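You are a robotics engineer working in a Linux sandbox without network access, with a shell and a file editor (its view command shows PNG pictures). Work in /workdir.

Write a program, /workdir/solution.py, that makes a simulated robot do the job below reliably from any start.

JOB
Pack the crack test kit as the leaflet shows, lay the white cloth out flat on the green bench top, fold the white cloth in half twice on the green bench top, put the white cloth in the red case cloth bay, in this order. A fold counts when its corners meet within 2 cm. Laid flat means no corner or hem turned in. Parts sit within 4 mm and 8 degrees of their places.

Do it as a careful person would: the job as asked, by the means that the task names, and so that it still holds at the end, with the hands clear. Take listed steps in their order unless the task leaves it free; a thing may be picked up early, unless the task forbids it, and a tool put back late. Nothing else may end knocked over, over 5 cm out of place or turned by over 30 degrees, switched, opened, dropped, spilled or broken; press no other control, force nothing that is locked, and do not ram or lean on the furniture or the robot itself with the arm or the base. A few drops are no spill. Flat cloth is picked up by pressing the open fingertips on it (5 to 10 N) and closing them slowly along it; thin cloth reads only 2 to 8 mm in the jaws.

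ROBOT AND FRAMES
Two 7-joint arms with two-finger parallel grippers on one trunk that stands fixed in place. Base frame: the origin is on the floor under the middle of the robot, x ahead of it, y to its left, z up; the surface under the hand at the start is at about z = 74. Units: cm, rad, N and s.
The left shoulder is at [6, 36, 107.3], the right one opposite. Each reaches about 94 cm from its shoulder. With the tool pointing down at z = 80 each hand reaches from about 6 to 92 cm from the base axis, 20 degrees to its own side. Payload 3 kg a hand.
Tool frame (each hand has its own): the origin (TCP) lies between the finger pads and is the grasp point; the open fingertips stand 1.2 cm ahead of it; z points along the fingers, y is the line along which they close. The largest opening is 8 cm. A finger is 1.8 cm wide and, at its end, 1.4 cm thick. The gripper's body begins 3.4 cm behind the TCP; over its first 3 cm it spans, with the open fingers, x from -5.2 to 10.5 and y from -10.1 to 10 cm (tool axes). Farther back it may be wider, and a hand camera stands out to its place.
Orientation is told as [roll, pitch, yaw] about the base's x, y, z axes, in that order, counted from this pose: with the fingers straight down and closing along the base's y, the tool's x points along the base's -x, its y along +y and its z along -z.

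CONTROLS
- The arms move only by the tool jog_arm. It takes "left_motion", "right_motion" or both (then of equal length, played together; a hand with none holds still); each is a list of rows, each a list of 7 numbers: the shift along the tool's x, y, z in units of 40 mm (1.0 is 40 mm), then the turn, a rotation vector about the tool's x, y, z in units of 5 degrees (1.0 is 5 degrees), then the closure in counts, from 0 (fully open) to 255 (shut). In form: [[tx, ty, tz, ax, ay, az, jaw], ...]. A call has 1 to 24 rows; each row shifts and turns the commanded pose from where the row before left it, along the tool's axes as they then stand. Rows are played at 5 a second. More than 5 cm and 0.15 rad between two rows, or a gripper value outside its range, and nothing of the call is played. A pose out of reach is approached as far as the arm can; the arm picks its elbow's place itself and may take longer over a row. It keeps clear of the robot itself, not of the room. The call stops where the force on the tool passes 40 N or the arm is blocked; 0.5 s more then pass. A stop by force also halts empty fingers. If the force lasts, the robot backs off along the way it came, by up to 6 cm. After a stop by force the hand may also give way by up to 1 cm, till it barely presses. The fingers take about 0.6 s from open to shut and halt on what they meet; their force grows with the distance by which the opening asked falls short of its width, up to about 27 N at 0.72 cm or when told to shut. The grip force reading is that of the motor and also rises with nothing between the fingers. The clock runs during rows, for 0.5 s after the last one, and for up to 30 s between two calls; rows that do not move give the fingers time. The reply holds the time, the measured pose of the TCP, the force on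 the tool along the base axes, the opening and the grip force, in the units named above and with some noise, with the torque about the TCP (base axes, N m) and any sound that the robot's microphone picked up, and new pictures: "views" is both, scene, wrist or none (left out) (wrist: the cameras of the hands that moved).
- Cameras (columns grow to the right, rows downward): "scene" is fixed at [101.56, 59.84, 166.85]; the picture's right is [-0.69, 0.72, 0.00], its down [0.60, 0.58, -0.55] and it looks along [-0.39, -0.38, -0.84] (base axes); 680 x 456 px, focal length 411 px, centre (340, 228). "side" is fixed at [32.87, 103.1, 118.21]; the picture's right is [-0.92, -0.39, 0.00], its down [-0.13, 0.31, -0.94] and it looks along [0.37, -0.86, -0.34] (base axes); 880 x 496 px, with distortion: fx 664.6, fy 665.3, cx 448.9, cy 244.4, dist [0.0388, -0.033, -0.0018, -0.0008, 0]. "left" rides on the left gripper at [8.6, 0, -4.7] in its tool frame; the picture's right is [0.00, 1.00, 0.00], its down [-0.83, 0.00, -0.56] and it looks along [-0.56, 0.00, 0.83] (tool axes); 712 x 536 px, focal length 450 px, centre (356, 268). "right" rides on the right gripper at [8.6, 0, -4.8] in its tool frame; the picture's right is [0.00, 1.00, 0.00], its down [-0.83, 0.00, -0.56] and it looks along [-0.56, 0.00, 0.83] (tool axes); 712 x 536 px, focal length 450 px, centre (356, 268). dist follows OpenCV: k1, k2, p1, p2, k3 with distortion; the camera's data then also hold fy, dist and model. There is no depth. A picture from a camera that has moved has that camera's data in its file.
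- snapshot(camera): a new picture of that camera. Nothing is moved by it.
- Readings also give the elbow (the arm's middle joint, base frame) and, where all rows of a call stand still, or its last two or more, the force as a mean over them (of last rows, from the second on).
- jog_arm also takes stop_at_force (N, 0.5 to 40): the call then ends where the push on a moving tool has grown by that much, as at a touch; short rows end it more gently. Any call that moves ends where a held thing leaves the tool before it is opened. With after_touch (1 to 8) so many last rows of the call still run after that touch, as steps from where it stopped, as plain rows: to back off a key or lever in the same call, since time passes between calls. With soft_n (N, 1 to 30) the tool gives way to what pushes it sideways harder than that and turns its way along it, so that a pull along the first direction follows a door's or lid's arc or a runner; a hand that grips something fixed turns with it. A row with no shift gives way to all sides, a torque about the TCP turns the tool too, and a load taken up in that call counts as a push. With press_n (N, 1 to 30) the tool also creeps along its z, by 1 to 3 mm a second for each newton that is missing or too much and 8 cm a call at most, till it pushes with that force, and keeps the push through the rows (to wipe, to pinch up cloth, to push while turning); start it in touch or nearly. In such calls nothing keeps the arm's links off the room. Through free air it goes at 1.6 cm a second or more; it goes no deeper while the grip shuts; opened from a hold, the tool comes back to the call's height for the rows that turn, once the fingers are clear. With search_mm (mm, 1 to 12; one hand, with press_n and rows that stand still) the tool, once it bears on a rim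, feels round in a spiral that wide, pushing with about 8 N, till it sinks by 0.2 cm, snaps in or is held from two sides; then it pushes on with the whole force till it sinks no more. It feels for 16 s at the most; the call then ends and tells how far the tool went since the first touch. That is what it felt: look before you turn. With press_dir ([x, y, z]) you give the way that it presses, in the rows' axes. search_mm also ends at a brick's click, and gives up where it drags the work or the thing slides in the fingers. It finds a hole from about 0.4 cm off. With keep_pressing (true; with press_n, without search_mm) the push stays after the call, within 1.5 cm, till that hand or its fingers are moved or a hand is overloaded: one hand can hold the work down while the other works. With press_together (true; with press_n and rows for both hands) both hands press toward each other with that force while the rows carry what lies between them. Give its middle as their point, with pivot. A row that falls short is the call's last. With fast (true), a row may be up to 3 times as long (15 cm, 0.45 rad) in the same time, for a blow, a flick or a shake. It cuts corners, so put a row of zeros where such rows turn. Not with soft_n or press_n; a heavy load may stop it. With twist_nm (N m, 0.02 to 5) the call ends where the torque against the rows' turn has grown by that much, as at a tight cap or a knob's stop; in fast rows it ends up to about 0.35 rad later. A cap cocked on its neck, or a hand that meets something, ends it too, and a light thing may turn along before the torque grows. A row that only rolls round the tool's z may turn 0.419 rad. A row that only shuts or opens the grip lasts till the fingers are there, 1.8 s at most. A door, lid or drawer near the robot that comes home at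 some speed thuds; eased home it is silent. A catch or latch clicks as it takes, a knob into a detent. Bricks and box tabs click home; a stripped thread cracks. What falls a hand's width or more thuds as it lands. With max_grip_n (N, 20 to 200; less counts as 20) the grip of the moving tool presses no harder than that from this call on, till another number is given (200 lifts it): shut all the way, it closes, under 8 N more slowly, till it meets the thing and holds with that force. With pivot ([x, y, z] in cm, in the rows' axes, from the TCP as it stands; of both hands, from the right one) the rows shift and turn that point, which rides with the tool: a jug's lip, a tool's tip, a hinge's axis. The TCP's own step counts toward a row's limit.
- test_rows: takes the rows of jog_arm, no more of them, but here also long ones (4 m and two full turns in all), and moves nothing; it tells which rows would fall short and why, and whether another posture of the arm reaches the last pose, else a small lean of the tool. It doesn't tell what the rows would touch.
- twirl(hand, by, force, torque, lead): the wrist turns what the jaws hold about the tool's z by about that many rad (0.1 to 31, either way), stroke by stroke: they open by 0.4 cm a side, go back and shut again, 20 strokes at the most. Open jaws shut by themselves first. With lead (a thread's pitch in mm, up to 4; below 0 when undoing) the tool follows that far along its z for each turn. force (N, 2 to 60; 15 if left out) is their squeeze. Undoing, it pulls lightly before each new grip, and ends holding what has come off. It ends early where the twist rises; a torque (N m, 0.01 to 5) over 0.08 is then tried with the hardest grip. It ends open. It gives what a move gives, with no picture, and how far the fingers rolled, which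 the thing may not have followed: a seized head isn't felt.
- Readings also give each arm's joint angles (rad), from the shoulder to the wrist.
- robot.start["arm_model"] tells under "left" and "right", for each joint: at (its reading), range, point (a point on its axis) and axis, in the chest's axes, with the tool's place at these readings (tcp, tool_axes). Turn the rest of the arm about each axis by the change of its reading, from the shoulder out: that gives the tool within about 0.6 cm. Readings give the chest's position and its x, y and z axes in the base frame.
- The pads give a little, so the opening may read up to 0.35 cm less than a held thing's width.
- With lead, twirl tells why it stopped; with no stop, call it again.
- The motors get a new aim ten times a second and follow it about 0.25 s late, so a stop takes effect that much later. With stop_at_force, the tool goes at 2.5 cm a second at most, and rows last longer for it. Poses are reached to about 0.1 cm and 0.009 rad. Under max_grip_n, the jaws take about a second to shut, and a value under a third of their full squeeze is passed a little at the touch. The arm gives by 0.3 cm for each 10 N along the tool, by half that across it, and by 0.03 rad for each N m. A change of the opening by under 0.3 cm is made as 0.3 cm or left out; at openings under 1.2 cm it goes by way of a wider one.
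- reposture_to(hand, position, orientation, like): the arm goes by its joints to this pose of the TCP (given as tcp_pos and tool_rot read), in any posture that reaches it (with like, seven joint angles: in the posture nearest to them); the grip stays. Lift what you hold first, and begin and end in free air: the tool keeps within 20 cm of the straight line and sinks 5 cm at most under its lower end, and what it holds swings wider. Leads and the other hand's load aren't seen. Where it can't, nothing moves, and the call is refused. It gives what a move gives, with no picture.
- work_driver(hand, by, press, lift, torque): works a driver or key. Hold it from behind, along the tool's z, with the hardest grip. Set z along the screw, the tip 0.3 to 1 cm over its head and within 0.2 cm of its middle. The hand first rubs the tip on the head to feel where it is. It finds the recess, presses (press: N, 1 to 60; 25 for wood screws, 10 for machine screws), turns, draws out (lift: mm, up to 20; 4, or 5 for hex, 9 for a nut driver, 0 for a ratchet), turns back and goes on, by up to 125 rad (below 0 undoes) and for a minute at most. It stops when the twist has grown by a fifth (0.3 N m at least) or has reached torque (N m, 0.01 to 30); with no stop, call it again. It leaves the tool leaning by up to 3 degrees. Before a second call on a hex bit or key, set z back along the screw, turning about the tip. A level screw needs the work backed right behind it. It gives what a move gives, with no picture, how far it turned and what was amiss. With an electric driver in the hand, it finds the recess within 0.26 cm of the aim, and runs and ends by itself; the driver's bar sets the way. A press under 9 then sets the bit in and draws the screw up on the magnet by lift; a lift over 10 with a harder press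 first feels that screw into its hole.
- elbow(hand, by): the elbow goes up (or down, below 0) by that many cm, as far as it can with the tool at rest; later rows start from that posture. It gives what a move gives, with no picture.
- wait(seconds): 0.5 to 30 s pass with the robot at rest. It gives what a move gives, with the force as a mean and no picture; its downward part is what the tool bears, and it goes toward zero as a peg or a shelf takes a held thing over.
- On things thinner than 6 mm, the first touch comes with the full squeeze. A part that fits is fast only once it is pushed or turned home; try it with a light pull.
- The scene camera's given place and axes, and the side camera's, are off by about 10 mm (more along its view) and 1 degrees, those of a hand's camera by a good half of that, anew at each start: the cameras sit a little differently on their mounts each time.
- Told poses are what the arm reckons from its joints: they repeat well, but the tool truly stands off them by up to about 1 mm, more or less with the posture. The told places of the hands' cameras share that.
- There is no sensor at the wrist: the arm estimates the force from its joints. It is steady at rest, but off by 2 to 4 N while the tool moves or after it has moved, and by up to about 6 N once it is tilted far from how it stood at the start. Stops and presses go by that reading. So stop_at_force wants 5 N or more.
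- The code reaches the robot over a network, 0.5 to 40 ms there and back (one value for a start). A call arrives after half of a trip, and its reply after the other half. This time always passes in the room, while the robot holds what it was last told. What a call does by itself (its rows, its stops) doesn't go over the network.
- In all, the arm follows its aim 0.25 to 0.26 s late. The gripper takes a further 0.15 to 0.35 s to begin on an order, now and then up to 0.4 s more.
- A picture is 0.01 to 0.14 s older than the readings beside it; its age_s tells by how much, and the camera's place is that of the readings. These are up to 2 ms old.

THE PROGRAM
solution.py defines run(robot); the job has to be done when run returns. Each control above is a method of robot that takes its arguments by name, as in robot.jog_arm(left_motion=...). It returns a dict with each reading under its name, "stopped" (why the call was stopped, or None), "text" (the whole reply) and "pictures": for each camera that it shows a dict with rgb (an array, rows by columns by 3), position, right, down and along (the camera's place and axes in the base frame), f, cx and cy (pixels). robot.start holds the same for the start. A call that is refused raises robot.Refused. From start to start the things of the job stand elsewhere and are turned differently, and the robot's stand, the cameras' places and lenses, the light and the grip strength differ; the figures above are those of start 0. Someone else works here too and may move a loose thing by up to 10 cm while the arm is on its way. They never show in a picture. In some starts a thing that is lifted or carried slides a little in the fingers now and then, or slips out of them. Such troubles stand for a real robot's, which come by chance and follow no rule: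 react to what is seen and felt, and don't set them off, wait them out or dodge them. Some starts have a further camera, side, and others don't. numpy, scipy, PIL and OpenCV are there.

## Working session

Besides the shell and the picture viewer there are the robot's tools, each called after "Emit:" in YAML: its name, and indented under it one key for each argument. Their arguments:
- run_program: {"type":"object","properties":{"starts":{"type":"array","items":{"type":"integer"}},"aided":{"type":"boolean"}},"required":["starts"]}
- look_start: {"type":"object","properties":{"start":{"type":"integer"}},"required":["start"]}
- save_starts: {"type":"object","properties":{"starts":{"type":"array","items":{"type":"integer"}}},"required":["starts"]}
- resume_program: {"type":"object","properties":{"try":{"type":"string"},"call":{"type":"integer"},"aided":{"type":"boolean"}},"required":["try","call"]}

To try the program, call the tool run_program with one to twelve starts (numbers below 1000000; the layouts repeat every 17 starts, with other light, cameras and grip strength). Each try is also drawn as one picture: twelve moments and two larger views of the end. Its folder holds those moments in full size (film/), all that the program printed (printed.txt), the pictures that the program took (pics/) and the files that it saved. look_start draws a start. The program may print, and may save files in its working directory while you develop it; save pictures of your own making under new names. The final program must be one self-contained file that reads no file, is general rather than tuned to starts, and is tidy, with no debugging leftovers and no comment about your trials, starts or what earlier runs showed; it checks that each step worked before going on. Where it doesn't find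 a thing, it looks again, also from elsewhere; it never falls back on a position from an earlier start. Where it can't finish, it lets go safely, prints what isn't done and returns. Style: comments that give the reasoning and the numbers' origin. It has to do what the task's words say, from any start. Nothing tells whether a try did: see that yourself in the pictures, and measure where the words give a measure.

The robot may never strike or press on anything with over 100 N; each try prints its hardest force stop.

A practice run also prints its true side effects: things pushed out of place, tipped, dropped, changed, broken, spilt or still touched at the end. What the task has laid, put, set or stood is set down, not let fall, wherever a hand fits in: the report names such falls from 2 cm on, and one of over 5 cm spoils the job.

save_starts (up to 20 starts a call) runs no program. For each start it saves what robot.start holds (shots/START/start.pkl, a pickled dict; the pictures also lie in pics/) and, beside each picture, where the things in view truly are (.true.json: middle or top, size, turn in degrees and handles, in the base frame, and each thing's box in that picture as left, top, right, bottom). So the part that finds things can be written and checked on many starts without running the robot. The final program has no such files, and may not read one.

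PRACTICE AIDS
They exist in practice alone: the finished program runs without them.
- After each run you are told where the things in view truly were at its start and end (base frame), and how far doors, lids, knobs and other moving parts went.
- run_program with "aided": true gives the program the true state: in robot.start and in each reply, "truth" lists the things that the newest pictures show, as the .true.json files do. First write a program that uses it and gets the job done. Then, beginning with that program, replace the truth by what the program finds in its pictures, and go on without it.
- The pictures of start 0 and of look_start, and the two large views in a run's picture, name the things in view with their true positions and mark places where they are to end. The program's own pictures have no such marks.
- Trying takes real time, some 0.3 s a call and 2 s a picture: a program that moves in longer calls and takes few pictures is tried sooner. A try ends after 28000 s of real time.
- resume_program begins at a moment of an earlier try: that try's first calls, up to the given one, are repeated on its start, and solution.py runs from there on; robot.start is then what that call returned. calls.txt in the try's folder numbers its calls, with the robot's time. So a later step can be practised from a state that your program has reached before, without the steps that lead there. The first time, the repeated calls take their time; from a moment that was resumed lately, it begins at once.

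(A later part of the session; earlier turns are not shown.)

```bash
cd /workdir && wc -l dev/m*.py && cat dev/m8_cloth.py
```

```text
   174 dev/m1_motion.py
   121 dev/m2_room.py
   169 dev/m3_vision.py
   348 dev/m4_things.py
   157 dev/m5_place.py
   338 dev/m6_pack.py
   127 dev/m7_sheet.py
   604 dev/m8_cloth.py
    45 dev/m9_main.py
  2083 total


# ---------------------------------------------------------------- handling the cloth

class Mishap(Exception):
    """The cloth has got away, or an arm was stopped while it held it."""


TOUCH_Z = BENCH_Z + FINGERTIP + 0.3
HOVER_Z = 88.0
# Hands that work less than 20 cm apart are splayed so far, for the wrists to clear each other.
SPLAY = 0.2
# Where the right hand's camera looks for the cloth, from the case's middle.
CLOTH_VIEWS = [(4, -58), (4, -80), (4, -36), (22, -58)]


def see_cloth(w, hand="right", near=None, distance=50):
    """Looks where the cloth should be, then from other headings and places till all of it is seen."""
    low, high = (w.near_edge + 0.4, w.case.middle[1] - 98.5), (w.near_edge + 60.5, w.case.middle[1] + 10)
    views, places = [], [w.case.xy(offset) for offset in CLOTH_VIEWS]
    xy = places.pop(0) if near is None else near
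    for yaw in (0.0, 0.7, -0.7, 0.0, 0.7, -0.7):
        views.append(w.look_at(hand, xy, distance, yaw))
        sheet = Sheet(views, low, high, BENCH_Z + 0.3, [w.case.footprint] + w.leaflet[:1])
        if sheet.whole:
            return sheet
        hand, distance, xy = "right", 50, sheet.middle if sheet.found or not places else places.pop(0)
    raise Unfinished("the cloth is not to be seen")


def leaned(pose, toward):
    """The pose with the fingers swung toward a level vector, by its length in rad."""
    axes = Rotation.from_rotvec(np.cross(at(toward, 0), UP)).as_matrix() @ pose.axes
    roll, pitch, yaw = Rotation.from_matrix(axes @ TOOL_DOWN).as_euler("xyz")
    return pose.but(yaw=pose.yaw + wrap(yaw - pose.yaw), tilt=-pitch, roll=roll)


def within_reach(hand, pose):
    """The pose with the fingers swung outward where the arm is too short, and inward where it is too close."""
    outward = unit(pose.p[:2] - SHOULDER[hand][:2])
    options = [leaned(pose, outward * lean) for lean in sorted(np.arange(-0.7, 0.46, 0.05), key=abs)]
    return options[np.argmax(np.minimum(Postures(hand, options).elbow_spare, 0.5))]


def level_reach(hand, pose):
    """The same by tilting as far as that will do, so that both fingertips stay equally high."""
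    options = [pose.but(tilt=pose.tilt + tilt) for tilt in np.arange(0, 0.46, 0.05)]
    return within_reach(hand, options[np.argmax(np.minimum(Postures(hand, options).elbow_spare, 0.7))])


def facing(middle, z, span, angle=0.0, lean=0.0, splay=0.0, turns=(0.0, 0.0), reach=within_reach):
    """Both hands shut, span apart and facing each other, the fingers closing along the heading angle.
    They lean toward that heading, are splayed so that the wrists stand apart, and turned each by its own."""
    poses = {}
    for hand, side, turn in zip(HANDS, (1, -1), turns):
        pose = Pose(at(middle + side * span / 2 * left_of(heading(angle)), z), angle - side * math.pi / 2 + turn, splay, gap=0.0)
        poses[hand] = reach(hand, leaned(pose, lean * heading(angle)))
    return poses


def opened(poses, gap):
    return {hand: pose.but(gap=gap) for hand, pose in poses.items()}


def shifted(poses, by):
    return {hand: pose.moved(np.array(by)) for hand, pose in poses.items()}


def paths(stations):
    return {hand: [poses[hand] for poses in stations] for hand in stations[0]}


def carry(w, stations, step, **options):
    """Takes the hands that hold the cloth through these poses."""
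    stopped = w.arms.play(paths(stations), step=step, **options)
    if (stopped and "stop_at_force" not in options) or min(map(w.arms.width, stations[0])) < 0.05:
        raise Mishap(stopped)
    return stopped


def close_up(w, view, xy, z=BENCH_Z + 0.2):
    """The cloth within 7 cm of xy."""
    return Sheet([view], np.maximum(xy - 7, (w.near_edge + 0.3, -999)), xy + 7, z)


def hover(w, sheet, poses):
    """Brings the hands over these poses. Returns what each sees of the cloth under it, or None where
    one was stopped or the cloth has been moved since it was seen."""
    for hand in HANDS:
        if hand not in poses or w.arms.twist(hand) > 1.0:
            w.park(hand)
    for hand in reversed(HANDS):
        if hand in poses and w.travel(hand, poses[hand].at_height(HOVER_Z)):
            return None
    seen, spots = {}, sheet.inner_spots(1.0)
    for hand, pose in poses.items():
        view, near = w.look(hand), spots[np.linalg.norm(spots - pose.p[:2], axis=1) < 18]
        if view.read(view.project(np.c_[near, np.full(len(near), BENCH_Z + 0.3)]), "bench").sum() > 12:
            return None
        seen[hand] = close_up(w, view, pose.p[:2])
    return seen


def press(w, poses, force):
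    """Sets the fingertips on the cloth. The push takes about 2 s to build up; before that the pads slide."""
    arms = w.arms
    if arms.play({hand: [pose.moved(UP * 2.4)] for hand, pose in poses.items()}):
        return False
    arms.play({hand: [pose.moved(UP * 0.6)] for hand, pose in poses.items()}, step=0.7)
    return not arms.play({hand: [arms.aim[hand]] * 13 for hand in poses}, press_n=force)


def withdraw(w, hands):
    w.arms.play({hand: [w.arms.aim[hand].at_height(max(w.arms.aim[hand].p[2], HOVER_Z))] for hand in hands})


def slide(w, sheet, hand, pose, *stages):
    """Slides the cloth under the fingertips; each stage is a shift and a turn from where it lay.
    It grips itself better than the bench, so its layers keep together."""
    if hover(w, sheet, {hand: pose}) and press(w, {hand: pose}, 6):
        start = w.arms.aim[hand]
        w.arms.move(hand, *(start.but(p=start.p + at(shift, 0), yaw=start.yaw + turn) for shift, turn in stages), step=1.0, turn=0.1, press_n=6)
    withdraw(w, [hand])


def unpinch(w, poses, shifts=None):
    """Sets pinched cloth down and opens the fingers while they press on it, which draws the pleat flat."""
    arms, shifts = w.arms, shifts or dict.fromkeys(poses, np.zeros(3))
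    arms.play({hand: [pose.moved(UP * 0.2).but(gap=0.0)] for hand, pose in poses.items()}, step=0.7)
    rows, shares = {}, np.clip(np.arange(-7, 16) / 12, 0, 1)
    for hand, pose in poses.items():
        start, width = arms.aim[hand], arms.width(hand)
        # The fingers begin about one row after the arm, so they are told one row earlier.
        rows[hand] = [start.moved(way * shifts[hand]).but(gap=share and width + share * (pose.gap - width)) for way, share in zip(shares, shares[1:])]
    arms.play(rows, step=9.0, press_n=7)
    withdraw(w, poses)


def close_fingers(w, hands, to, step, **options):
    """Closes them by steps; the last 1.7 cm go in one, as short steps there end in a weak grip."""
    arms = w.arms
    for _ in range(3):
        gaps = [*np.arange(max(arms.aim[hand].gap for hand in hands) - 0.5, max(to + 0.3, 1.7), -step), to, to]
        stopped = arms.play({hand: [arms.aim[hand].but(gap=min(gap, arms.aim[hand].gap)) for gap in gaps] for hand in hands}, **options)
        # A pleat that buckles between the pads reads as a thing that left them, which ends the call.
        if not stopped or "40 N" in stopped:
            break
        for hand in hands:
            arms.aim[hand] = arms.aim[hand].but(gap=arms.width(hand))


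def pinch(w, poses, force, lift_off=0.0):
    """Pinches up the cloth, with one hand or both. Returns the hands that missed it; if any did, it is left lying.
    From the opening lift_off on, the fingers close a little above the bench, on the flanks of the pleat."""
    arms = w.arms
    if not press(w, poses, force):
        withdraw(w, poses)
        return list(poses)
    close_fingers(w, poses, lift_off, 0.6 if min(pose.gap for pose in poses.values()) > 7 else 1.0, press_n=force)
    if lift_off:
        arms.play({hand: [pose.moved(UP * VAR["rise"]).but(gap=lift_off)] for hand, pose in poses.items()}, step=0.5)
        peek(w, "gathered", poses)
        close_fingers(w, poses, 0.0, 0.8)
    arms.play({hand: [arms.aim[hand].at_height(TOUCH_Z + 2.3).but(gap=0.0)] for hand in poses}, step=1.0)
    missed = [hand for hand in poses if arms.width(hand) < 0.08]
    if missed:
        unpinch(w, poses)
    return missed


def drop_over_bench(w):
    """After a mishap: what still hangs in a hand is brought over the bench and laid down drawn out."""
    arms, middle = w.arms, np.array([w.near_edge + 12, w.case.middle[1] - 50])
    holding = [hand for hand in HANDS if arms.width(hand) > 0.05 and arms.aim[hand].gap == 0]
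    for hand in HANDS:
        if hand not in holding:
            arms.set_gap(hand, 8.0)
            w.park(hand)
    if len(holding) == 2:
        span = np.linalg.norm(arms.aim["left"].p - arms.aim["right"].p)
        stations = [facing(middle, 114, span), facing(middle + [22, 0], TOUCH_Z + 2, span)]
    else:
        stations = [{hand: within_reach(hand, arms.aim[hand].but(p=at(xy, z), tilt=0.0, roll=0.0)) for hand in holding}
                    for xy, z in ((arms.aim[holding[0]].p, 114), (middle, 120), (middle + [22, 8], TOUCH_Z + 2))] if holding else []
    if holding:
        arms.play(paths(stations), step=2.0)
        arms.play({hand: [arms.aim[hand].but(gap=8.0)] for hand in holding})
        withdraw(w, holding)


# ---------------------------------------------------------------- laying it flat

# Rumpled cloth buckles between fingers 3 cm apart, which fit on a narrow strip; flat cloth needs 5 cm.
NARROW, WIDE = 3.0, 5.0


def corner_pinch(corner, partner, diagonal, gap):
    """The pinch on a corner, facing the other corner. It closes along the diagonal or along the side hem;
    a corner that will not buckle one way does so the other. The outer pad stands on the very corner."""
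    shared, side = sorted(corner.legs, key=lambda leg: -leg @ (partner.xy - corner.xy))
    inward = unit(side + shared) if diagonal else side
    across = left_of(inward) * np.sign(left_of(inward) @ shared)
    depth = (1.3 if diagonal else 0.9) + gap / 2 + 0.4 * (gap - NARROW)
    return Pose(at(corner.xy + depth * inward + (0 if diagonal else 1.1) * across, TOUCH_Z), bearing_of(across), gap=gap)


def usable(w, hand, poses, spare, room):
    postures = Postures(hand, poses)
    return (postures.spare > spare) & (postures.clearance(w.obstacles()) > room)


def slid(xy, centre, shift, turn):
    return centre + shift + (xy - centre) @ turn_z(turn)[:2, :2].T


def is_open(sheet):
    """Whether the cloth is spread out, but for pleats and turned tips."""
    return sheet.area > 0.85 * CLOTH_SIDE ** 2


def far_corners(sheet):
    """Of an open cloth, left and right. One whose tip is turned in counts from its crease."""
    near_left, near_right, far_right, far_left = sheet.quad(0.0)[0]
    pair = []
    for xy, ends in ((far_left, (far_right, near_left)), (far_right, (far_left, near_right))):
        legs, blunt = tuple(unit(end - xy) for end in ends), np.linalg.norm(sheet.outline - xy, axis=1).min()
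        pair.append(Corner(xy + max(blunt - 0.6, 0) * unit(sum(legs)), legs, 0.0))
    return pair


def plan_pinches(w, sheet, pair, styles):
    """The least slide of the cloth after which the hands can pinch this pair of corners, left and right.
    Returns (cost, shift, turn, the pinches as the cloth now lies), or None."""
    line = bearing_of(pair[0].xy - pair[1].xy) - math.pi / 2
    pinches = {hand: corner_pinch(corner, partner, *styles[hand]) for hand, corner, partner in zip(HANDS, pair, pair[::-1])}
    spots, moves = sheet.inner_spots(0.3)[::5], []
    if Postures("left", [pinches["left"]]).distance(Postures("right", [pinches["right"]])) < 2.0:
        return None
    # Rumpled cloth is stiff enough to be turned by the fingertips; open cloth would wrinkle.
    for turn in [0.0] if is_open(sheet) else np.arange(-4, 5) * 0.35:
        # Hands on a line more than 0.9 rad from the shoulders' line would cross the arms.
        if abs(wrap(line + turn)) < 0.9:
            shifts = lattice(np.arange(-30, 31, 2.0), np.arange(-36, 45, 2.0))
            places = slid(spots, sheet.middle, shifts[:, None], turn)
            on_bench = (places[..., 0] > w.near_edge) & (places[..., 0] < w.near_edge + 61) & (places[..., 1] > w.case.middle[1] - 99)
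            places = np.concatenate([places, np.full(places.shape[:2] + (1,), BENCH_Z)], -1)
            free = np.min([column.distance(places).min(1) for column in [w.case.footprint] + w.leaflet[:1]], axis=0) > 2
            moves += [(np.linalg.norm(shift) + 30 * abs(turn), shift, turn) for shift, fine in zip(shifts, free & (on_bench.mean(1) > 0.9))
                      if fine or not (turn or shift.any())]
    moves.sort(key=lambda move: move[0])
    for first in range(0, len(moves), 200):
        some = moves[first:first + 200]
        # A slide aims well inside the limits, since it is not exact.
        slack, fine = np.array([1.5 * (cost > 0) for cost, _, _ in some]), True
        for hand, side in zip(HANDS, (1, -1)):
            pose = pinches[hand]
            poses = [pose.but(p=at(slid(pose.p[:2], sheet.middle, shift, turn), TOUCH_Z), yaw=wrap(pose.yaw + turn + side * math.pi / 2) - side * math.pi / 2)
                     for _, shift, turn in some]
            fine &= usable(w, hand, poses, 0.5 + slack, 0.5 + slack * 0.5) & (np.array([q.p[0] for q in poses]) > w.near_edge + 3 + slack)
        if fine.any():
            return (*some[fine.argmax()], pinches)
    return None


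def plan_lift(w, sheet, shunned, styles):
    """Chooses two corners that seem to share a hem; those near the shunned spots have been tried in vain.
    They are to lie on the cloth's far side: taken from the near side, their tips would end turned over."""
    corners, pairs = far_corners(sheet) if is_open(sheet) else sheet.corners()[:6], []
    for a in corners:
        for b in corners:
            line = b.xy - a.xy
            astray = sum(1 - max(leg @ unit(line) * way for leg in corner.legs) for corner, way in ((a, 1), (b, -1)))
            if 14 < np.linalg.norm(line) < CLOTH_SIDE + 1.5 and (a.xy - sheet.middle) @ left_of(line) > 0:
                vain = sum(np.linalg.norm(corner.xy - xy) < 3 for corner in (a, b) for xy in shunned)
                pairs.append((a.doubt + b.doubt + 2 * astray + 0.3 * vain, (a, b)))
    best = None
    for doubt, pair in sorted(pairs, key=lambda option: option[0]):
        if best and doubt > best[0]:
            break
        plan = plan_pinches(w, sheet, pair, styles)
        if plan and (not best or doubt + 0.02 * plan[0] < best[0]):
            best = (doubt + 0.02 * plan[0], *plan[1:])
    if not best:
        raise Unfinished("no two corners of the cloth can be got at")
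    return best[1:]


def slide_whole(w, sheet, shift, turn):
    """Slides the cloth by a spot on its leading side, so that it is pulled rather than pushed."""
    spots = sheet.inner_spots(2.0)
    lead = sheet.middle + 10 * unit(shift) / (1 + 5 * abs(turn))
    spots, options = spots[np.argsort(np.linalg.norm(spots - lead, axis=1))[:60]], []
< truncated lines 304-338 >
..._edge, laying_place(w, turns)
    left, right = (arms.aim[hand].p[:2] for hand in HANDS)
    apart = np.linalg.norm(left - right)
    # What is left of the hem between the hands: a diagonal pinch takes up more of it than one along the side hem.
    taut = CLOTH_SIDE - sum(gap + 0.55 if diagonal else 1.1 for diagonal, gap in styles.values())
    span = np.clip(apart, taut - 3.3, taut - 0.3)

    def held(x, z, span, **options):
        return facing(np.array([edge + x, y]), z, span, turns=turns, **options)

    half_way = ((left + right) / 2 + [edge + 14, y]) / 2
    carry(w, [facing(half_way, 100, (span + apart) / 2, (bearing_of(left - right) - math.pi / 2) / 3, turns=turns),
              held(14, 114, span), held(-3.2, 114, span)], 3.0)
    for _ in range(2):
        if span < taut:
            carry(w, [held(-3.2, 114, taut + 3.2)], 0.4, stop_at_force=6)
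            span = arms.aim["left"].p[1] - arms.aim["right"].p[1]
    span -= 0.7
    outward, down = dict(zip(HANDS, map(heading, turns))), held(end, TOUCH_Z, span, reach=lambda hand, pose: pose)

    def landing(ahead, out, height, lean):
        return {hand: level_reach(hand, leaned(pose.moved(at([ahead, 0] + out * outward[hand], height)), lean * outward[hand]))
                for hand, pose in down.items()}

    # The tips that stick out under the fingers roll under if they touch while hanging straight, so they are swung
    # outward. The way in is shallow, since slack left by a steep one would stay as a pleat along the hem.
    shorter = max(gap for _, gap in styles.values()) - NARROW
    carry(w, [held(x, z - shorter, span) for x, z in ((-3.2, 114), (-3.2, 105), (11.5, 103), (0.62 * end, 75.2 + 0.44 * end))]
          + [landing(-5, 0, 2.6, 0.45)], 2.0)
    carry(w, [landing(0, 0, 1.5, 0.45)], 1.0)
    carry(w, [landing(0, -0.2, 0.4, 0.0)], 0.8)
    unpinch(w, {hand: pose.but(gap=styles[hand][1] + 0.6) for hand, pose in landing(0, -0.2, 0, 0).items()},
            {hand: at((styles[hand][1] / 2 + 2) * outward[hand], 0) for hand in HANDS})
    return np.array([edge + end - 13, y])


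def smooth(w, sheet):
    """Strokes the cloth out over each far corner while the other hand holds its middle down. That draws out
    pleats, and then the finger slips on the taut cloth."""
    corners, angle = sheet.quad(0.0)
    for hand, side, corner in zip(HANDS, (1, -1), corners[[3, 2]]):
        out, other = unit(corner - corners.mean(0)), OTHER[hand]
        ends = [level_reach(hand, Pose(at(corner + 0.5 * out, TOUCH_Z), angle - side * turn, gap=0.0)) for turn in np.arange(0.8, -0.9, -0.4)]
        postures = Postures(hand, ends)
        end = ends[np.argmax(np.minimum(postures.clearance(w.obstacles()), 2.0) + np.minimum(postures.spare, 0.0))]
        poses = {hand: end.moved(at(-10 * out, 0)),
                 other: Pose(at(corners.mean(0) - 4 * out, TOUCH_Z), angle + side * math.pi / 2, gap=0.0)}
        if hover(w, sheet, poses) and press(w, poses, 5):
            w.arms.play({hand: [w.arms.aim[hand].moved(at(10 * out, 0))], other: [w.arms.aim[other]]}, step=0.7, press_n=5)
        withdraw(w, HANDS)


def is_flat(sheet):
    """The hems are a little wavy and the corners round; a tip that is turned in blunts its corner by 1.3 cm or more."""
    short, _, blunt = sheet.misfit(0.0, CLOTH_SIDE, CLOTH_SIDE)
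    return sheet.area > 0.965 * CLOTH_SIDE ** 2 and short < 1.2 and blunt < 1.05


def overhangs(w, sheet):
    return (sheet.outline[:, 0] < w.near_edge + 0.9).sum() * CELL > 4


def lay_flat(w):
    """Returns the cloth as seen lying flat."""
    near, shunned, styles, spreads, strokes = None, [], {"left": (True, NARROW), "right": (False, NARROW)}, 0, 0
    for _ in range(20):
        sheet = see_cloth(w, near=near)
        near = sheet.middle
        note_cloth("seen")
        if spreads and overhangs(w, sheet) and not shunned and sheet.outline[:, 0].max() < w.near_edge + CLOTH_SIDE + 6:
            shift, turn = np.array([max(w.near_edge + CLOTH_SIDE + 3 - sheet.outline[:, 0].max(), 3.0), 0.0]), 0.0
        elif is_flat(sheet):
            return sheet
        elif is_open(sheet) and strokes < 2 * spreads:
            smooth(w, sheet)
            strokes += 1
            continue
        else:
            shift, turn, pinches = plan_lift(w, sheet, shunned, styles)
        if turn or shift.any():
            slide_whole(w, sheet, shift, turn)
            near = near + shift
            continue
        pinches = {hand: pose.but(yaw=wrap(pose.yaw + side * math.pi / 2) - side * math.pi / 2) for (hand, pose), side in zip(pinches.items(), (1, -1))}
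        if hover(w, sheet, pinches):
            missed = pinch(w, pinches, 12 if any(gap == WIDE for _, gap in styles.values()) else 7)
            for hand in missed:
                diagonal, gap = styles[hand]
                shunned.append(pinches[hand].p[:2])
                styles[hand] = (diagonal != (gap == WIDE), WIDE)
            if not missed:
                near, shunned, styles, spreads = spread(w, styles), [], dict.fromkeys(HANDS, (True, WIDE)), spreads + 1
    raise Unfinished("the cloth does not lie flat")


# ---------------------------------------------------------------- folding

@dataclass(frozen=True)
class Fold:
    """How a middle line is pinched: how far inside its ends, the opening, the push, and the hands' splay."""
    inside: tuple
    gap: float
    force: float
    splay: float
    ridge: float = 0.0
    lift_off: float = 0.0


def blue_hems(flat):
    """How blue the near, right, far and left hems are."""
    corners = flat.quad(0.0)[0]
    return [flat.read(flat.blue, np.linspace(a, b, 40)[4:-4] + STRIPE / 2 * left_of(unit(b - a))).mean() for a, b in zip(corners, np.roll(corners, -1, 0))]


def push_up_ridge(w, poses, by):
    """Closes the pressing fingers a little and lifts them off; the ridge between them stays."""
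    arms, gap = w.arms, VAR["ridge_gap"]
    if press(w, opened(poses, gap), 20):
        arms.play({hand: [arms.aim[hand].but(gap=gap - by * share) for share in (0.25, 0.5, 0.75, 1, 1)] for hand in poses}, press_n=20)
    arms.play({hand: [pose.moved(UP * 2.4).but(gap=arms.aim[hand].gap)] for hand, pose in poses.items()}, step=1.0)
    arms.play({hand: [pose.moved(UP * 2.4)] for hand, pose in poses.items()})
    peek(w, "ridge", HANDS)


def inch_top_layer(w, poses, by, force=11):
    """Moves the top layer alone by a level vector along which the fingers close. So close together they buckle no
    other layer: the rear one brings up a ridge while the front one stands, then the front one draws it out."""
    arms, far = w.arms, np.linalg.norm(by)
    if press(w, poses, force):
        shares = [0, 1 / 3, 2 / 3, 1, 1, 1, 2 / 3, 1 / 3, 0, 0, 0, 0]
        arms.play({hand: [arms.aim[hand].moved(at(0.42 * (row + 1) * by / far, 0)).but(gap=pose.gap - far * share) for row, share in enumerate(shares)]
                   for hand, pose in poses.items()}, step=9.0, press_n=force)
    withdraw(w, poses)


def pinch_middle_line(w, sheet, angle, fold, errors):
    """Pinches both ends of the cloth's middle line. Returns whether both hands hold it."""
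    (near_left, near_right, far_right, far_left), angle = sheet.quad(angle)
    ahead, left = heading(angle), left_of(heading(angle))
    spots = {"left": (near_left + far_left) / 2 - fold.inside[0] * left, "right": (near_right + far_right) / 2 + fold.inside[1] * left}
    poses = {hand: level_reach(hand, Pose(at(spots[hand], TOUCH_Z), angle - side * math.pi / 2, fold.splay, gap=fold.gap))
             for hand, side in zip(HANDS, (1, -1))}
    seen = hover(w, sheet, poses)
    if not seen:
        return False
    for hand, side, error in zip(HANDS, (1, -1), errors):
        poses[hand] = poses[hand].moved(at((seen[hand].stripe(spots[hand] - 0.4 * side * left, ahead) + error) * ahead, 0))
    note_cloth("before"); note("aims", *(pose.p for pose in poses.values()))
    if fold.ridge:
        push_up_ridge(w, poses, fold.ridge)
    missed = pinch(w, poses, fold.force, fold.lift_off)
    peek(w, "pinched", HANDS); note("widths", *map(w.arms.width, HANDS))
    return not missed


def lay_doubled(w, fold, y):
    """The cloth is lifted by its middle line, so that the halves hang with their corners together, and wiped
    over the bench's edge. Returns it as seen then, with the new crease on the far side."""
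    arms, edge = w.arms, w.near_edge
    left, right = (arms.aim[hand].p[:2] for hand in HANDS)
    span, end, depth = np.linalg.norm(left - right), min(28.0, 70.0 - edge), (fold.gap - WIDE) / 7
    # Fingers that point back let the cloth trail without a kink, and keep the wrists off the shoulders.
    middle = [(3.8, 77.5, -0.4), (10, 77.2, -0.4), (18, 76.9, -0.4)]
    way = [facing(np.array([edge + x, y]), z + depth, span, 0.0, lean, fold.splay)
           for x, z, lean in [(-1.7, 95, -0.4), (-1.7, 83, -0.4)] + middle + [(end, 76.9, -0.4), (end + 3, 77.2, -0.4), (end + 5, 79.4, -0.4)]]
    carry(w, [facing((left + right) / 2, 95, span, bearing_of(left - right) - math.pi / 2, 0.0, fold.splay), way[0]], 2.0)
    peek(w, "hanging")
    carry(w, way[1:6], 1.5)
    # The pinched ridge is let go and pushed over by the rear fingers.
    arms.play(paths([opened(poses, 2.6) for poses in (way[5], way[5], way[6], way[7])]), step=0.8)
    withdraw(w, HANDS)
    return see_cloth(w, near=np.array([edge + end - 7, y]), distance=34 + span / 4)


def check_fold(sheet, width):
    """Refuses a cloth that is plainly not the rectangle it should be: its layers have come apart or doubled up."""
    if max(sheet.misfit(0.0, CLOTH_SIDE / 2, width)) > 3.5:
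        raise Mishap("the cloth has come out of its fold")
    return sheet


def fold_to_strip(w, sheet):
    near, right, far, left = blue_hems(sheet)
    fold = Fold((6.9, 4.6) if left > right else (4.6, 6.9), WIDE, 15, 0.0)
    errors = math.copysign(1, far - near) * (np.array([0.3, 0.45]) if left > right else np.array([0.45, 0.3]))
    for _ in range(4):
        if pinch_middle_line(w, sheet, 0.0, fold, errors):
            return check_fold(lay_doubled(w, fold, w.case.middle[1] - 45), CLOTH_SIDE)
        sheet = see_cloth(w, near=sheet.middle)
        if not is_flat(sheet):
            raise Mishap("the cloth no longer lies flat")
    raise Mishap("the first fold was not pinched")


def folding_place(w):
    """Where the strip's middle is to lie: well out from the shoulders, as an arm cannot gauge its push
    closer in than 43 cm, and as far left as case and leaflet leave room for the left arm."""
    def room(middle):
        poses = [facing(np.array([x, middle[1]]), TOUCH_Z, CLOTH_SIDE / 2 - 3, 0.0, lean, SPLAY)["left"].but(gap=8.0)
                 for x, lean in ((middle[0], 0.0), (w.near_edge + 15, -0.4), (min(w.near_edge + 33, 75), -0.4))]
        return min(Postures("left", poses).clearance(w.obstacles()).min(), 2.5)

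    return max((np.array([max(w.near_edge + 22.5, 56.0), w.case.middle[1] - y]) for y in range(38, 50)), key=room)


def fold_to_square(w, sheet):
    """The strip is turned to point away from the robot, its blue end near, and folded as before."""
    _, right, _, left = blue_hems(sheet)
    place, angle = folding_place(w), math.copysign(math.pi / 2, right - left)
    # The first crease then lies on the side where the blue end was.
    order = 1 if left > right else -1
    fold, errors = Fold(VAR["inside"][::order], 7.95, 11, VAR["splay"], VAR["ridge"], VAR["lift_off"]), VAR["aim"][::order]
    if VAR["inch"]:
        corners, square = sheet.quad(0.0)
        poses = opened(facing(corners.mean(0) + 0.3 * heading(square), TOUCH_Z, 19, square, reach=level_reach), 4.8)
        if hover(w, sheet, poses):
            inch_top_layer(w, poses, VAR["inch"] * heading(square))
            sheet = see_cloth(w, near=sheet.middle, distance=44)
            note_cloth("inched")
    for _ in range(7):
        corners, angle = sheet.quad(angle)
        middle = corners.mean(0)
        if abs(angle) > 0.2 or np.linalg.norm(middle - place) > 3:
            slide(w, sheet, "right", Pose(at(middle, TOUCH_Z), angle + math.pi / 2), (place - middle, -angle))
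            middle, angle = place, 0.0
        elif pinch_middle_line(w, sheet, angle, fold, errors):
            return lay_doubled(w, fold, place[1])
        sheet = see_cloth(w, near=middle, distance=44)
    raise Mishap("the second fold was not pinched")


# ---------------------------------------------------------------- into the bay

def see_in_bay(w):
    views = [w.look_at("left", w.case.xy(Case.BAY), 36, yaw) for yaw in (0.0, -0.8)]
    return Sheet(views, w.case.middle - [21, 24], w.case.middle + [7.5, 21], Case.FLOOR + 0.7)


def put_in_bay(w, sheet):
    """Hanging from one point the square would fall into pleats. So it is turned with its second crease
    toward the case, taken by that crease and drawn low over the case's right wall."""
    arms, case = w.arms, w.case
    way = [(-7.5, -28, 78), (-7.2, -20, 85), (-6.6, -9, 85), (-6.0, -2, 81.5), (-5.2, 5, 79), (-4.5, 11.6, 77.3)]
    before, ahead, angle = case.xy((-8.0, -38)), case.yaw + math.pi / 2, 0.0
    for gap, inside, force in VAR["bay"]:
        corners, angle = sheet.quad(angle)
        middle = corners.mean(0)
        if np.linalg.norm(middle - before) > 3 or abs(angle - ahead) > 0.15:
            slide(w, sheet, "right", Pose(at(middle, TOUCH_Z + 0.3), angle), (before - middle, ahead - angle))
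            sheet, angle = see_cloth(w, "left", before, 36), ahead
            note_cloth("turned")
            corners, angle = sheet.quad(angle)
        # One finger stands on the bench as a wall; the other rolls the crease against it.
        crease = (corners[2] + corners[3]) / 2
        grasp = {"left": Pose(at(crease + (gap / 2 - inside) * heading(angle), TOUCH_Z + 0.3), angle - math.pi / 2, roll=-VAR["roll"], gap=gap)}
        if hover(w, sheet, grasp) and not pinch(w, grasp, force):
            peek(w, "bay pinch", ["left"]); note("width", arms.width("left"), gap, force)
            if arms.width("left") > 0.3:
                break
            unpinch(w, grasp)
        sheet = see_cloth(w, "left", before, 36)
    else:
        raise Mishap("the crease was not pinched")
    carry(w, [{"left": Pose(at(case.xy((x, y)), z), case.yaw, roll=lean * VAR["carry"], gap=0.0)} for (x, y, z), lean in zip(way, (0.6, 1, 1, 0.6, 0, 0))], 1.2)
    peek(w, "bay landed", ["left"])
    arms.set_gap("left", 2.6)
    withdraw(w, ["left"])
    bay = case.xy(Case.BAY)
    for _ in range(3):
        sheet = see_in_bay(w)
        if not sheet.found:
            break
        if (np.abs((sheet.outline - bay) @ turn_z(case.yaw)[:2, :2]) < np.add(Case.BAY_HALF, 0.8)).all():
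            return sheet
        note_cloth("dropped")
        corners, angle = sheet.quad(ahead)
        slide(w, sheet, "left", Pose(at(corners.mean(0), TOUCH_Z + 0.6), angle - math.pi / 2), (bay - corners.mean(0), ahead - angle))
    raise Unfinished("the cloth does not lie within the bay")
```

```bash
cd /workdir && cat dev/m9_main.py && cat dev/t1.py && cat runs/069_start182/notes.txt | cut -c1-260 | head -80
```

```text
# ---------------------------------------------------------------- the job

def stow_cloth(w):
    """After a mishap the cloth is spread and folded anew."""
    for _ in range(3):
        try:
            w.doing = 1
            flat = lay_flat(w)
            w.doing = 2
            square = fold_to_square(w, fold_to_strip(w, flat))
            w.doing = 3
            return put_in_bay(w, square)
        except Mishap as mishap:
            reason = mishap
            drop_over_bench(w)
    raise Unfinished(reason)


def let_go_safely(w):
    """A part that is still held is lowered till it stands, the cloth is laid on the bench."""
    arms = w.arms
    for hand in HANDS:
        if arms.aim[hand].gap == 0 and arms.width(hand) > 1.5:
            arms.move(hand, arms.aim[hand].at_height(TOUCH_Z), step=0.5, stop_at_force=6)
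            let_go(w, hand, arms.width(hand) + ROOM)
    if w.doing > 0:
        drop_over_bench(w)


STEPS = ["packing the kit", "laying the cloth flat", "folding it twice", "putting it in the bay"]


def run(robot):
    w = Workplace(robot)
    try:
        w.survey()
        pack(w)
        stow_cloth(w)
    except (Unfinished, robot.Refused) as reason:
        print(f"Not done: {', '.join(STEPS[w.doing:])} ({reason}).")
        let_go_safely(w)
    for hand in HANDS:
        w.park(hand)

trace('calibrate', 'search_part', 'plan_transfer', 'find_in_fingers+', 'take', 'lower_into', 'transfer', 'is_there', 'find_again', 'Case.fitted', 'plan_lift', 'pinch', 'is_flat', 'Sheet.misfit', 'laying_place', 'slide+',
      'pinch_middle_line', 'blue_hems', 'folding_place', 'Sheet.edge', 'Sheet.stripe', 'turn_brush+', 'rub', 'is_perched', 'drop_over_bench')
VAR = {}
def note(*a): LOG.note(*a)
def corners_now():
    t = LOG.T.get('white cloth') or {}; return t, np.array(t.get('own_corners', np.zeros((4, 3))))
def cl(tag, line=True):
    t, c = corners_now()
    d = lambda i, j: np.linalg.norm(c[i, :2] - c[j, :2])
    m = {'flat': t.get('lies_open'), 'seen': t.get('lies_open'), 'strip': '%.1f/%.1f' % (d(0, 3), d(1, 2))}.get(tag, '%.1f' % max(d(i, j) for i in range(4) for j in range(4)))
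    LOG.note('CLOTH', tag, m, c.tolist(), t.get('lies_open'), t.get('top_z'))
    if line: LOG.line += ' %s %s' % (tag, m)
def note_cloth(tag): cl(tag, False)
def peek(w, tag, hands=('right',)):
    for h in hands: LOG.snapshot(camera=h)
    cl(tag, False)
def choose(robot):
    import random, os, re
    m = re.search(r'start(\d+)', os.getcwd())
    n = int(m[1]) if m else int(robot.start['pictures']['left']['rgb'].astype(np.int64).sum())
    #        lift_off rise ridge rgap inch lean inside     addon carry
    E, I = (1.7, 1.9), (4.4, 1.5)
    table = [(4.8, 0.9, 2.6, 7.0, 0.0, 0, E, 'squeeze', 0.6), (4.8, 0.9, 2.6, 7.0, 1.4, 0, E, 'inch', 0.6), (4.8, 0.9, 2.6, 7.0, 0.0, 0, I, 'inch', 0.0),
             (4.8, 0.9, 2.6, 7.0, 1.4, 0, I, 'squeeze', 0.6), (3.4, 0.9, 2.6, 7.0, 0.0, 0, E, 'inch', 0.6), (3.4, 0.9, 2.6, 7.0, 1.4, 0, I, 'squeeze', 0.0),
             (3.4, 0.9, 2.6, 7.0, 0.0, 0, I, 'squeeze', 0.6), (3.4, 0.9, 2.6, 7.0, 1.4, 0, E, 'inch', 0.6), (3.4, 1.7, 2.6, 7.0, 0.0, 0, E, 'squeeze', 0.0),
             (3.4, 1.7, 2.6, 7.0, 1.4, 0, E, 'inch', 0.6), (0.0, 0.0, 1.9, 7.0, 0.0, 0, I, 'squeeze', 0.6), (4.8, 0.4, 2.6, 7.0, 0.0, 0, E, 'inch', 0.6)]
    row = table[(n - 179) % 12]
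    VAR.update(dict(zip(('lift_off', 'rise', 'ridge', 'ridge_gap', 'inch', 'lean', 'inside', 'addon', 'carry'), row)))
    VAR.update({'aim': (-0.2, -0.2), 'roll': 0.18, 'spill': None, 'splay': 0.3 if row[6][0] > 3 else 0.2, 'bay': [(5.4, 4.6, 10), (5.4, 4.6, 16), (5.4, 4.6, 16)]})
    LOG.note('VAR', VAR, os.getcwd()); LOG.line = 'off%.1f up%.1f inch%.1f lean%d in%.1f %s carry%.1f' % (row[0], row[1], row[4], row[5], row[6][0], row[7], row[8])
def addon(w, sheet):
    c = corners_now()[1][:, :2]; mean = c.mean(0); inward = unit(sheet.middle - mean); arms = w.arms
    if VAR['addon'] == 'squeeze':
        pose = Pose(at(mean + 0.8 * inward, TOUCH_Z - 0.25), bearing_of(inward), gap=7.5)
        if not w.go('right', pose.at_height(84)) and press(w, {'right': pose}, 4):
            close_fingers(w, ['right'], 2.2, 0.6, press_n=4); peek(w, 'squeezed')
            arms.move('right', pose.moved(UP * 1.0).but(gap=3.5), pose.moved(UP * 3).but(gap=3.5), step=0.7)
        withdraw(w, ['right'])
    else:
        by = c[1:].mean(0) - c[0]; by *= np.clip(np.linalg.norm(by), 1.2, 1.8) / np.linalg.norm(by)
        pose = Pose(at(mean + 9.8 * inward, TOUCH_Z + 0.3), wrap(bearing_of(by) - math.pi / 2 - 0.5, math.pi) + 0.5, gap=4.6); note('by', by)
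        if not w.go('right', pose.at_height(84)):
            inch_top_layer(w, {'right': pose}, by)
    sheet = see_cloth(w, near=sheet.middle, distance=38); cl('addon')
    return sheet
real_bay = put_in_bay
def put_in_bay(w, sheet):
    return real_bay(w, addon(w, sheet))
def spill(w, what):
    kind = next(k for k in KINDS if k.name == what.rstrip('2')); part, spot = w.parts[kind.name], free_spot(w, kind)
    _, grasp, put = plan_transfer(w, 'left', part, spot)
    if take(w, 'left', part, grasp):
        put = put.but(gap=0.0, yaw=-0.6, tilt=0.0); w.travel('left', put.moved(UP * 7), without=kind.name, margin=7)
        q = {'brush': put.but(roll=1.0).at_height(85), 'brush2': put.but(roll=-1.15).at_height(88), 'magnifier': put.but(roll=1.1).at_height(85)}.get(what, put.but(tilt=0.55).moved(UP * 0.7))
        w.arms.move('left', q.at_height(max(q.p[2], w.arms.aim['left'].p[2])), q); w.arms.set_gap('left', 8.0); w.arms.move('left', q.moved(UP * 12), q.but(roll=0.0, tilt=0.0).moved(UP * 12))
        w.arms.aim['left'] = w.arms.aim['left'].but(gap=8.0); w.parts[kind.name] = spot; find_again(w, kind)
        LOG.note('SPILT', short(w.parts[kind.name])); mark(' spilt%.1f' % w.parts[kind.name].axes[2, 2])
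real_pack_part = pack_part
def pack_part(w, kind):
    if VAR['spill'] and VAR['spill'].rstrip('2') == kind.name:
        what, VAR['spill'] = VAR['spill'], None; spill(w, what)
    real_pack_part(w, kind)
def after(name, f):
    g = globals()[name]
    def h(*a, **k):
        try: r = g(*a, **k)
        except (Mishap, Unfinished) as e: LOG.note('RAISED', name, e); LOG.line += ' !' + name; raise
        f(r, *a); return r
    globals()[name] = h
def mark(t): LOG.line += t
after('pack', lambda r, w: (LOG.note('mounts', w.cameras['left'].mount, w.cameras['right'].mount), mark(' packed %d' % LOG.t)))
after('spread', lambda *a: mark(' S')); after('smooth', lambda *a: mark('m'))
after('lay_flat', lambda *a: cl('flat'))
after('fold_to_strip', lambda s, *a: (cl('strip'), s.misfit(0, 18.5, 37)))
after('fold_to_square', lambda s, *a: (cl('square'), s.misfit(0, 18.5, 18.5)))
after('put_in_bay', lambda s, *a: (cl('bay'), s.misfit(1.57, 18.5, 18.5)))
real_run = run
@logged
def run(robot):
    LOG.cap = 640; choose(robot); real_run(robot); mark(' t%d' % LOG.t)
[0 0s] VAR {'lift_off': 4.8, 'rise': 0.9, 'ridge': 2.6, 'ridge_gap': 7.0, 'inch': 1.4, 'lean': 0, 'inside': (4.4, 1.5), 'addon': 'squeeze', 'carry': 0.6, 'aim': (-0.2, -0.2), 'roll': 0.18, 'spill': None, 'splay': 0.3, 'bay': [(5.4, 4.6, 10), (5.4, 4.6, 16), (5
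[3 5s] Case.fitted  -> (case[60.39, 34.96] -0.004 1.00)
[11 18s] Case.fitted  -> (case[60.39, 34.96] -0.004 1.00)
[11 18s] Case.fitted  -> (case[60.48, 34.86] -0.005 1.00)
[11 18s] Case.fitted  -> (case[60.25, 35.11] -0.004 1.00)
[11 18s] Case.fitted  -> (case[60.52, 35.34] -0.004 0.99)
[11 18s] Case.fitted  -> (case[60.8, 35.19] -0.004 1.00)
[11 18s] calibrate  -> (case[60.51, 35.08] -0.000 1.00)
[16 38s] Case.fitted  -> (case[60.24, 34.55] 0.006 0.98)
[16 38s] Case.fitted  -> (case[60.6, 34.5] 0.004 1.00)
[16 38s] calibrate  -> (case[60.5, 34.89] -0.001 1.00)
[24 56s] search_part  -> (blue can[53.93, -1.37, 74.0] 0.95)
[24 56s] search_part  -> (red can[54.56, 13.92, 74.0] 0.93)
[24 56s] search_part  -> (white can[75.72, 12.39, 74.0] 0.97)
[24 56s] search_part  -> (torch[85.77, 9.05, 74.0] 0.94)
[24 56s] search_part  -> (magnifier[64.3, 3.64, 74.0] 0.89)
[24 56s] search_part  -> (brush[55.08, 5.82, 74.0]y0.24 0.99)
[24 56s] plan_transfer  -> (0.24 P[53.9, -1.4, 86.5] y0.10 t0.00 r0.00 g6.4 P[72.5, 45.5, 86.9] y0.10 t0.00 r0.00 g5.6)
[31 75s] find_in_fingers (blue can[53.83, -1.4, 76.97] 0.10 False) -> (blue can[53.91, -1.7, 76.87] 0.96)
[31 75s] take  -> (blue can[53.91, -1.7, 76.87] -)
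[33 80s] find_in_fingers (blue can[72.46, 45.66, 80.97] 0.15 False) -> (blue can[72.24, 45.97, 80.59] 0.94)
[33 80s] Case.fitted  -> (case[60.53, 35.08] 0.000 1.00)
[36 84s] STOP stopped in row 4 (left hand): the force on the tool changed by as much as was asked; the commanded pose now lies on the row's line, as far along as the tool got
[41 89s] STOP stopped in row 5 (left hand): the force on the tool changed by as much as was asked; the commanded pose now lies on the row's line, as far along as the tool got
[46 93s] STOP stopped in row 5 (left hand): the force on the tool changed by as much as was asked; the commanded pose now lies on the row's line, as far along as the tool got
[50 97s] STOP stopped in row 5 (left hand): the force on the tool changed by as much as was asked; the commanded pose now lies on the row's line, as far along as the tool got
[55 101s] STOP stopped in row 5 (left hand): the force on the tool changed by as much as was asked; the commanded pose now lies on the row's line, as far along as the tool got
[61 107s] STOP stopped in row 5 (left hand): the force on the tool changed by as much as was asked; the commanded pose now lies on the row's line, as far along as the tool got
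[66 111s] STOP stopped in row 5 (left hand): the force on the tool changed by as much as was asked; the commanded pose now lies on the row's line, as far along as the tool got
[70 115s] STOP stopped in row 6 (left hand): the force on the tool changed by as much as was asked; the commanded pose now lies on the row's line, as far along as the tool got
[75 119s] STOP stopped in row 4 (left hand): the force on the tool changed by as much as was asked; the commanded pose now lies on the row's line, as far along as the tool got
[79 123s] STOP stopped in row 5 (left hand): the force on the tool changed by as much as was asked; the commanded pose now lies on the row's line, as far along as the tool got
[85 129s] STOP stopped in row 6 (left hand): the force on the tool changed by as much as was asked; the commanded pose now lies on the row's line, as far along as the tool got
[91 134s] STOP stopped in row 5 (left hand): the force on the tool changed by as much as was asked; the commanded pose now lies on the row's line, as far along as the tool got
[97 139s] STOP stopped in row 6 (left hand): the force on the tool changed by as much as was asked; the commanded pose now lies on the row's line, as far along as the tool got
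[102 144s] STOP stopped in row 5 (left hand): the force on the tool changed by as much as was asked; the commanded pose now lies on the row's line, as far along as the tool got
[106 148s] STOP stopped in row 7 (left hand): the force on the tool changed by as much as was asked; the commanded pose now lies on the row's line, as far along as the tool got
[111 152s] STOP stopped in row 5 (left hand): the force on the tool changed by as much as was asked; the commanded pose now lies on the row's line, as far along as the tool got
[112 153s] lower_into  -> False
[118 169s] STOP stopped in row 4 (left hand): the force on the tool changed by as much as was asked; the commanded pose now lies on the row's line, as far along as the tool got
[118 169s] lower_into  -> True
[124 177s] Case.fitted  -> (case[60.51, 35.06] -0.000 1.00)
[124 177s] transfer  -> False
[128 183s] is_there  -> True
[128 183s] find_again  -> None
[128 183s] plan_transfer  -> (0.22 P[71.3, -6.8, 86.5] y-0.50 t0.00 r0.00 g6.4 P[72.5, 45.5, 86.9] y-0.50 t0.00 r0.00 g5.6)
[135 192s] find_in_fingers (blue can[71.19, -6.73, 76.95] 0.10 False) -> (blue can[71.26, -6.74, 76.94] 0.96)
[135 192s] take  -> (blue can[71.26, -6.74, 76.94] -)
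[137 198s] find_in_fingers (blue can[72.53, 45.51, 81.04] 0.15 False) -> (blue can[72.63, 45.86, 80.94] 0.97)
[137 198s] Case.fitted  -> (case[60.55, 34.99] 0.000 1.00)
[141 202s] STOP stopped in row 4 (left hand): the force on the tool changed by as much as was asked; the commanded pose now lies on the row's line, as far along as the tool got
[146 209s] STOP stopped in row 18 (left hand): the force on the tool changed by as much as was asked; the commanded pose now lies on the row's line, as far along as the tool got
[146 209s] lower_into  -> True
[149 212s] is_there  -> True
[149 212s] transfer  -> True
[151 215s] plan_transfer  -> (0.29 P[54.6, 13.9, 86.5] y-0.70 t0.00 r0.00 g6.4 P[72.5, 36.0, 86.9] y-0.70 t0.00 r0.00 g5.6)
[158 224s] find_in_fingers (red can[54.55, 13.86, 76.98] 0.10 False) -> (red can[54.73, 13.98, 74.04] 0.94)
[159 226s] STOP stopped in row 3 (left hand): the force on the tool changed by as much as was asked; the commanded pose now lies on the row's line, as far along as the tool got
[161 228s] take  -> None
[161 228s] transfer  -> False
[165 233s] is_there  -> True
[165 233s] find_again  -> None
[165 233s] plan_transfer  -> (0.29 P[54.6, 14.0, 86.5] y-0.70 t0.00 r0.00 g6.4 P[72.5, 36.0, 86.9] y-0.70 t0.00 r0.00 g5.6)
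[172 242s] find_in_fingers (red can[54.57, 13.93, 76.99] 0.10 False) -> (red can[54.63, 13.94, 76.69] 0.94)
[172 242s] take  -> (red can[54.63, 13.94, 76.69] -)
[174 245s] find_in_fingers (red can[72.65, 36.11, 81.12] 0.15 False) -> (red can[72.63, 36.13, 81.11] 0.91)
[174 245s] Case.fitted  -> (case[60.51, 35.01] 0.001 1.00)
[179 253s] lower_into  -> True
[182 255s] is_there  -> True
[182 255s] transfer  -> True
[184 258s] plan_transfer  -> (0.28 P[75.7, 12.4, 86.5] y-0.70 t0.00 r0.00 g6.4 P[72.5, 26.5, 86.9] y-0.70 t0.00 r0.00 g5.6)
[191 267s] find_in_fingers (white can[75.7, 12.44, 76.99] 0.10 False) -> (white can[75.63, 12.45, 77.0] 0.97)
[191 267s] take  -> (white can[75.63, 12.45, 77.0] -)
[193 269s] find_in_fingers (white can[72.51, 26.46, 80.98] 0.15 False) -> (white can[72.5, 26.47, 80.97] 0.99)
[193 269s] Case.fitted  -> (case[60.48, 34.94] 0.004 1.00)
[197 277s] STOP stopped in row 17 (left hand): the force on the tool changed by as much as was asked; the commanded pose now lies on the row's line, as far along as the tool got
[197 277s] lower_into  -> True
[200 279s] is_there  -> True
[200 279s] transfer  -> True
[202 282s] plan_transfer  -> (0.69 P[85.8, 9.0, 82.8] y-0.30 t0.30 r0.00 g4.0 P[64.7, 23.7, 83.2] y-0.30 t0.30 r0.00 g3.2)
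```

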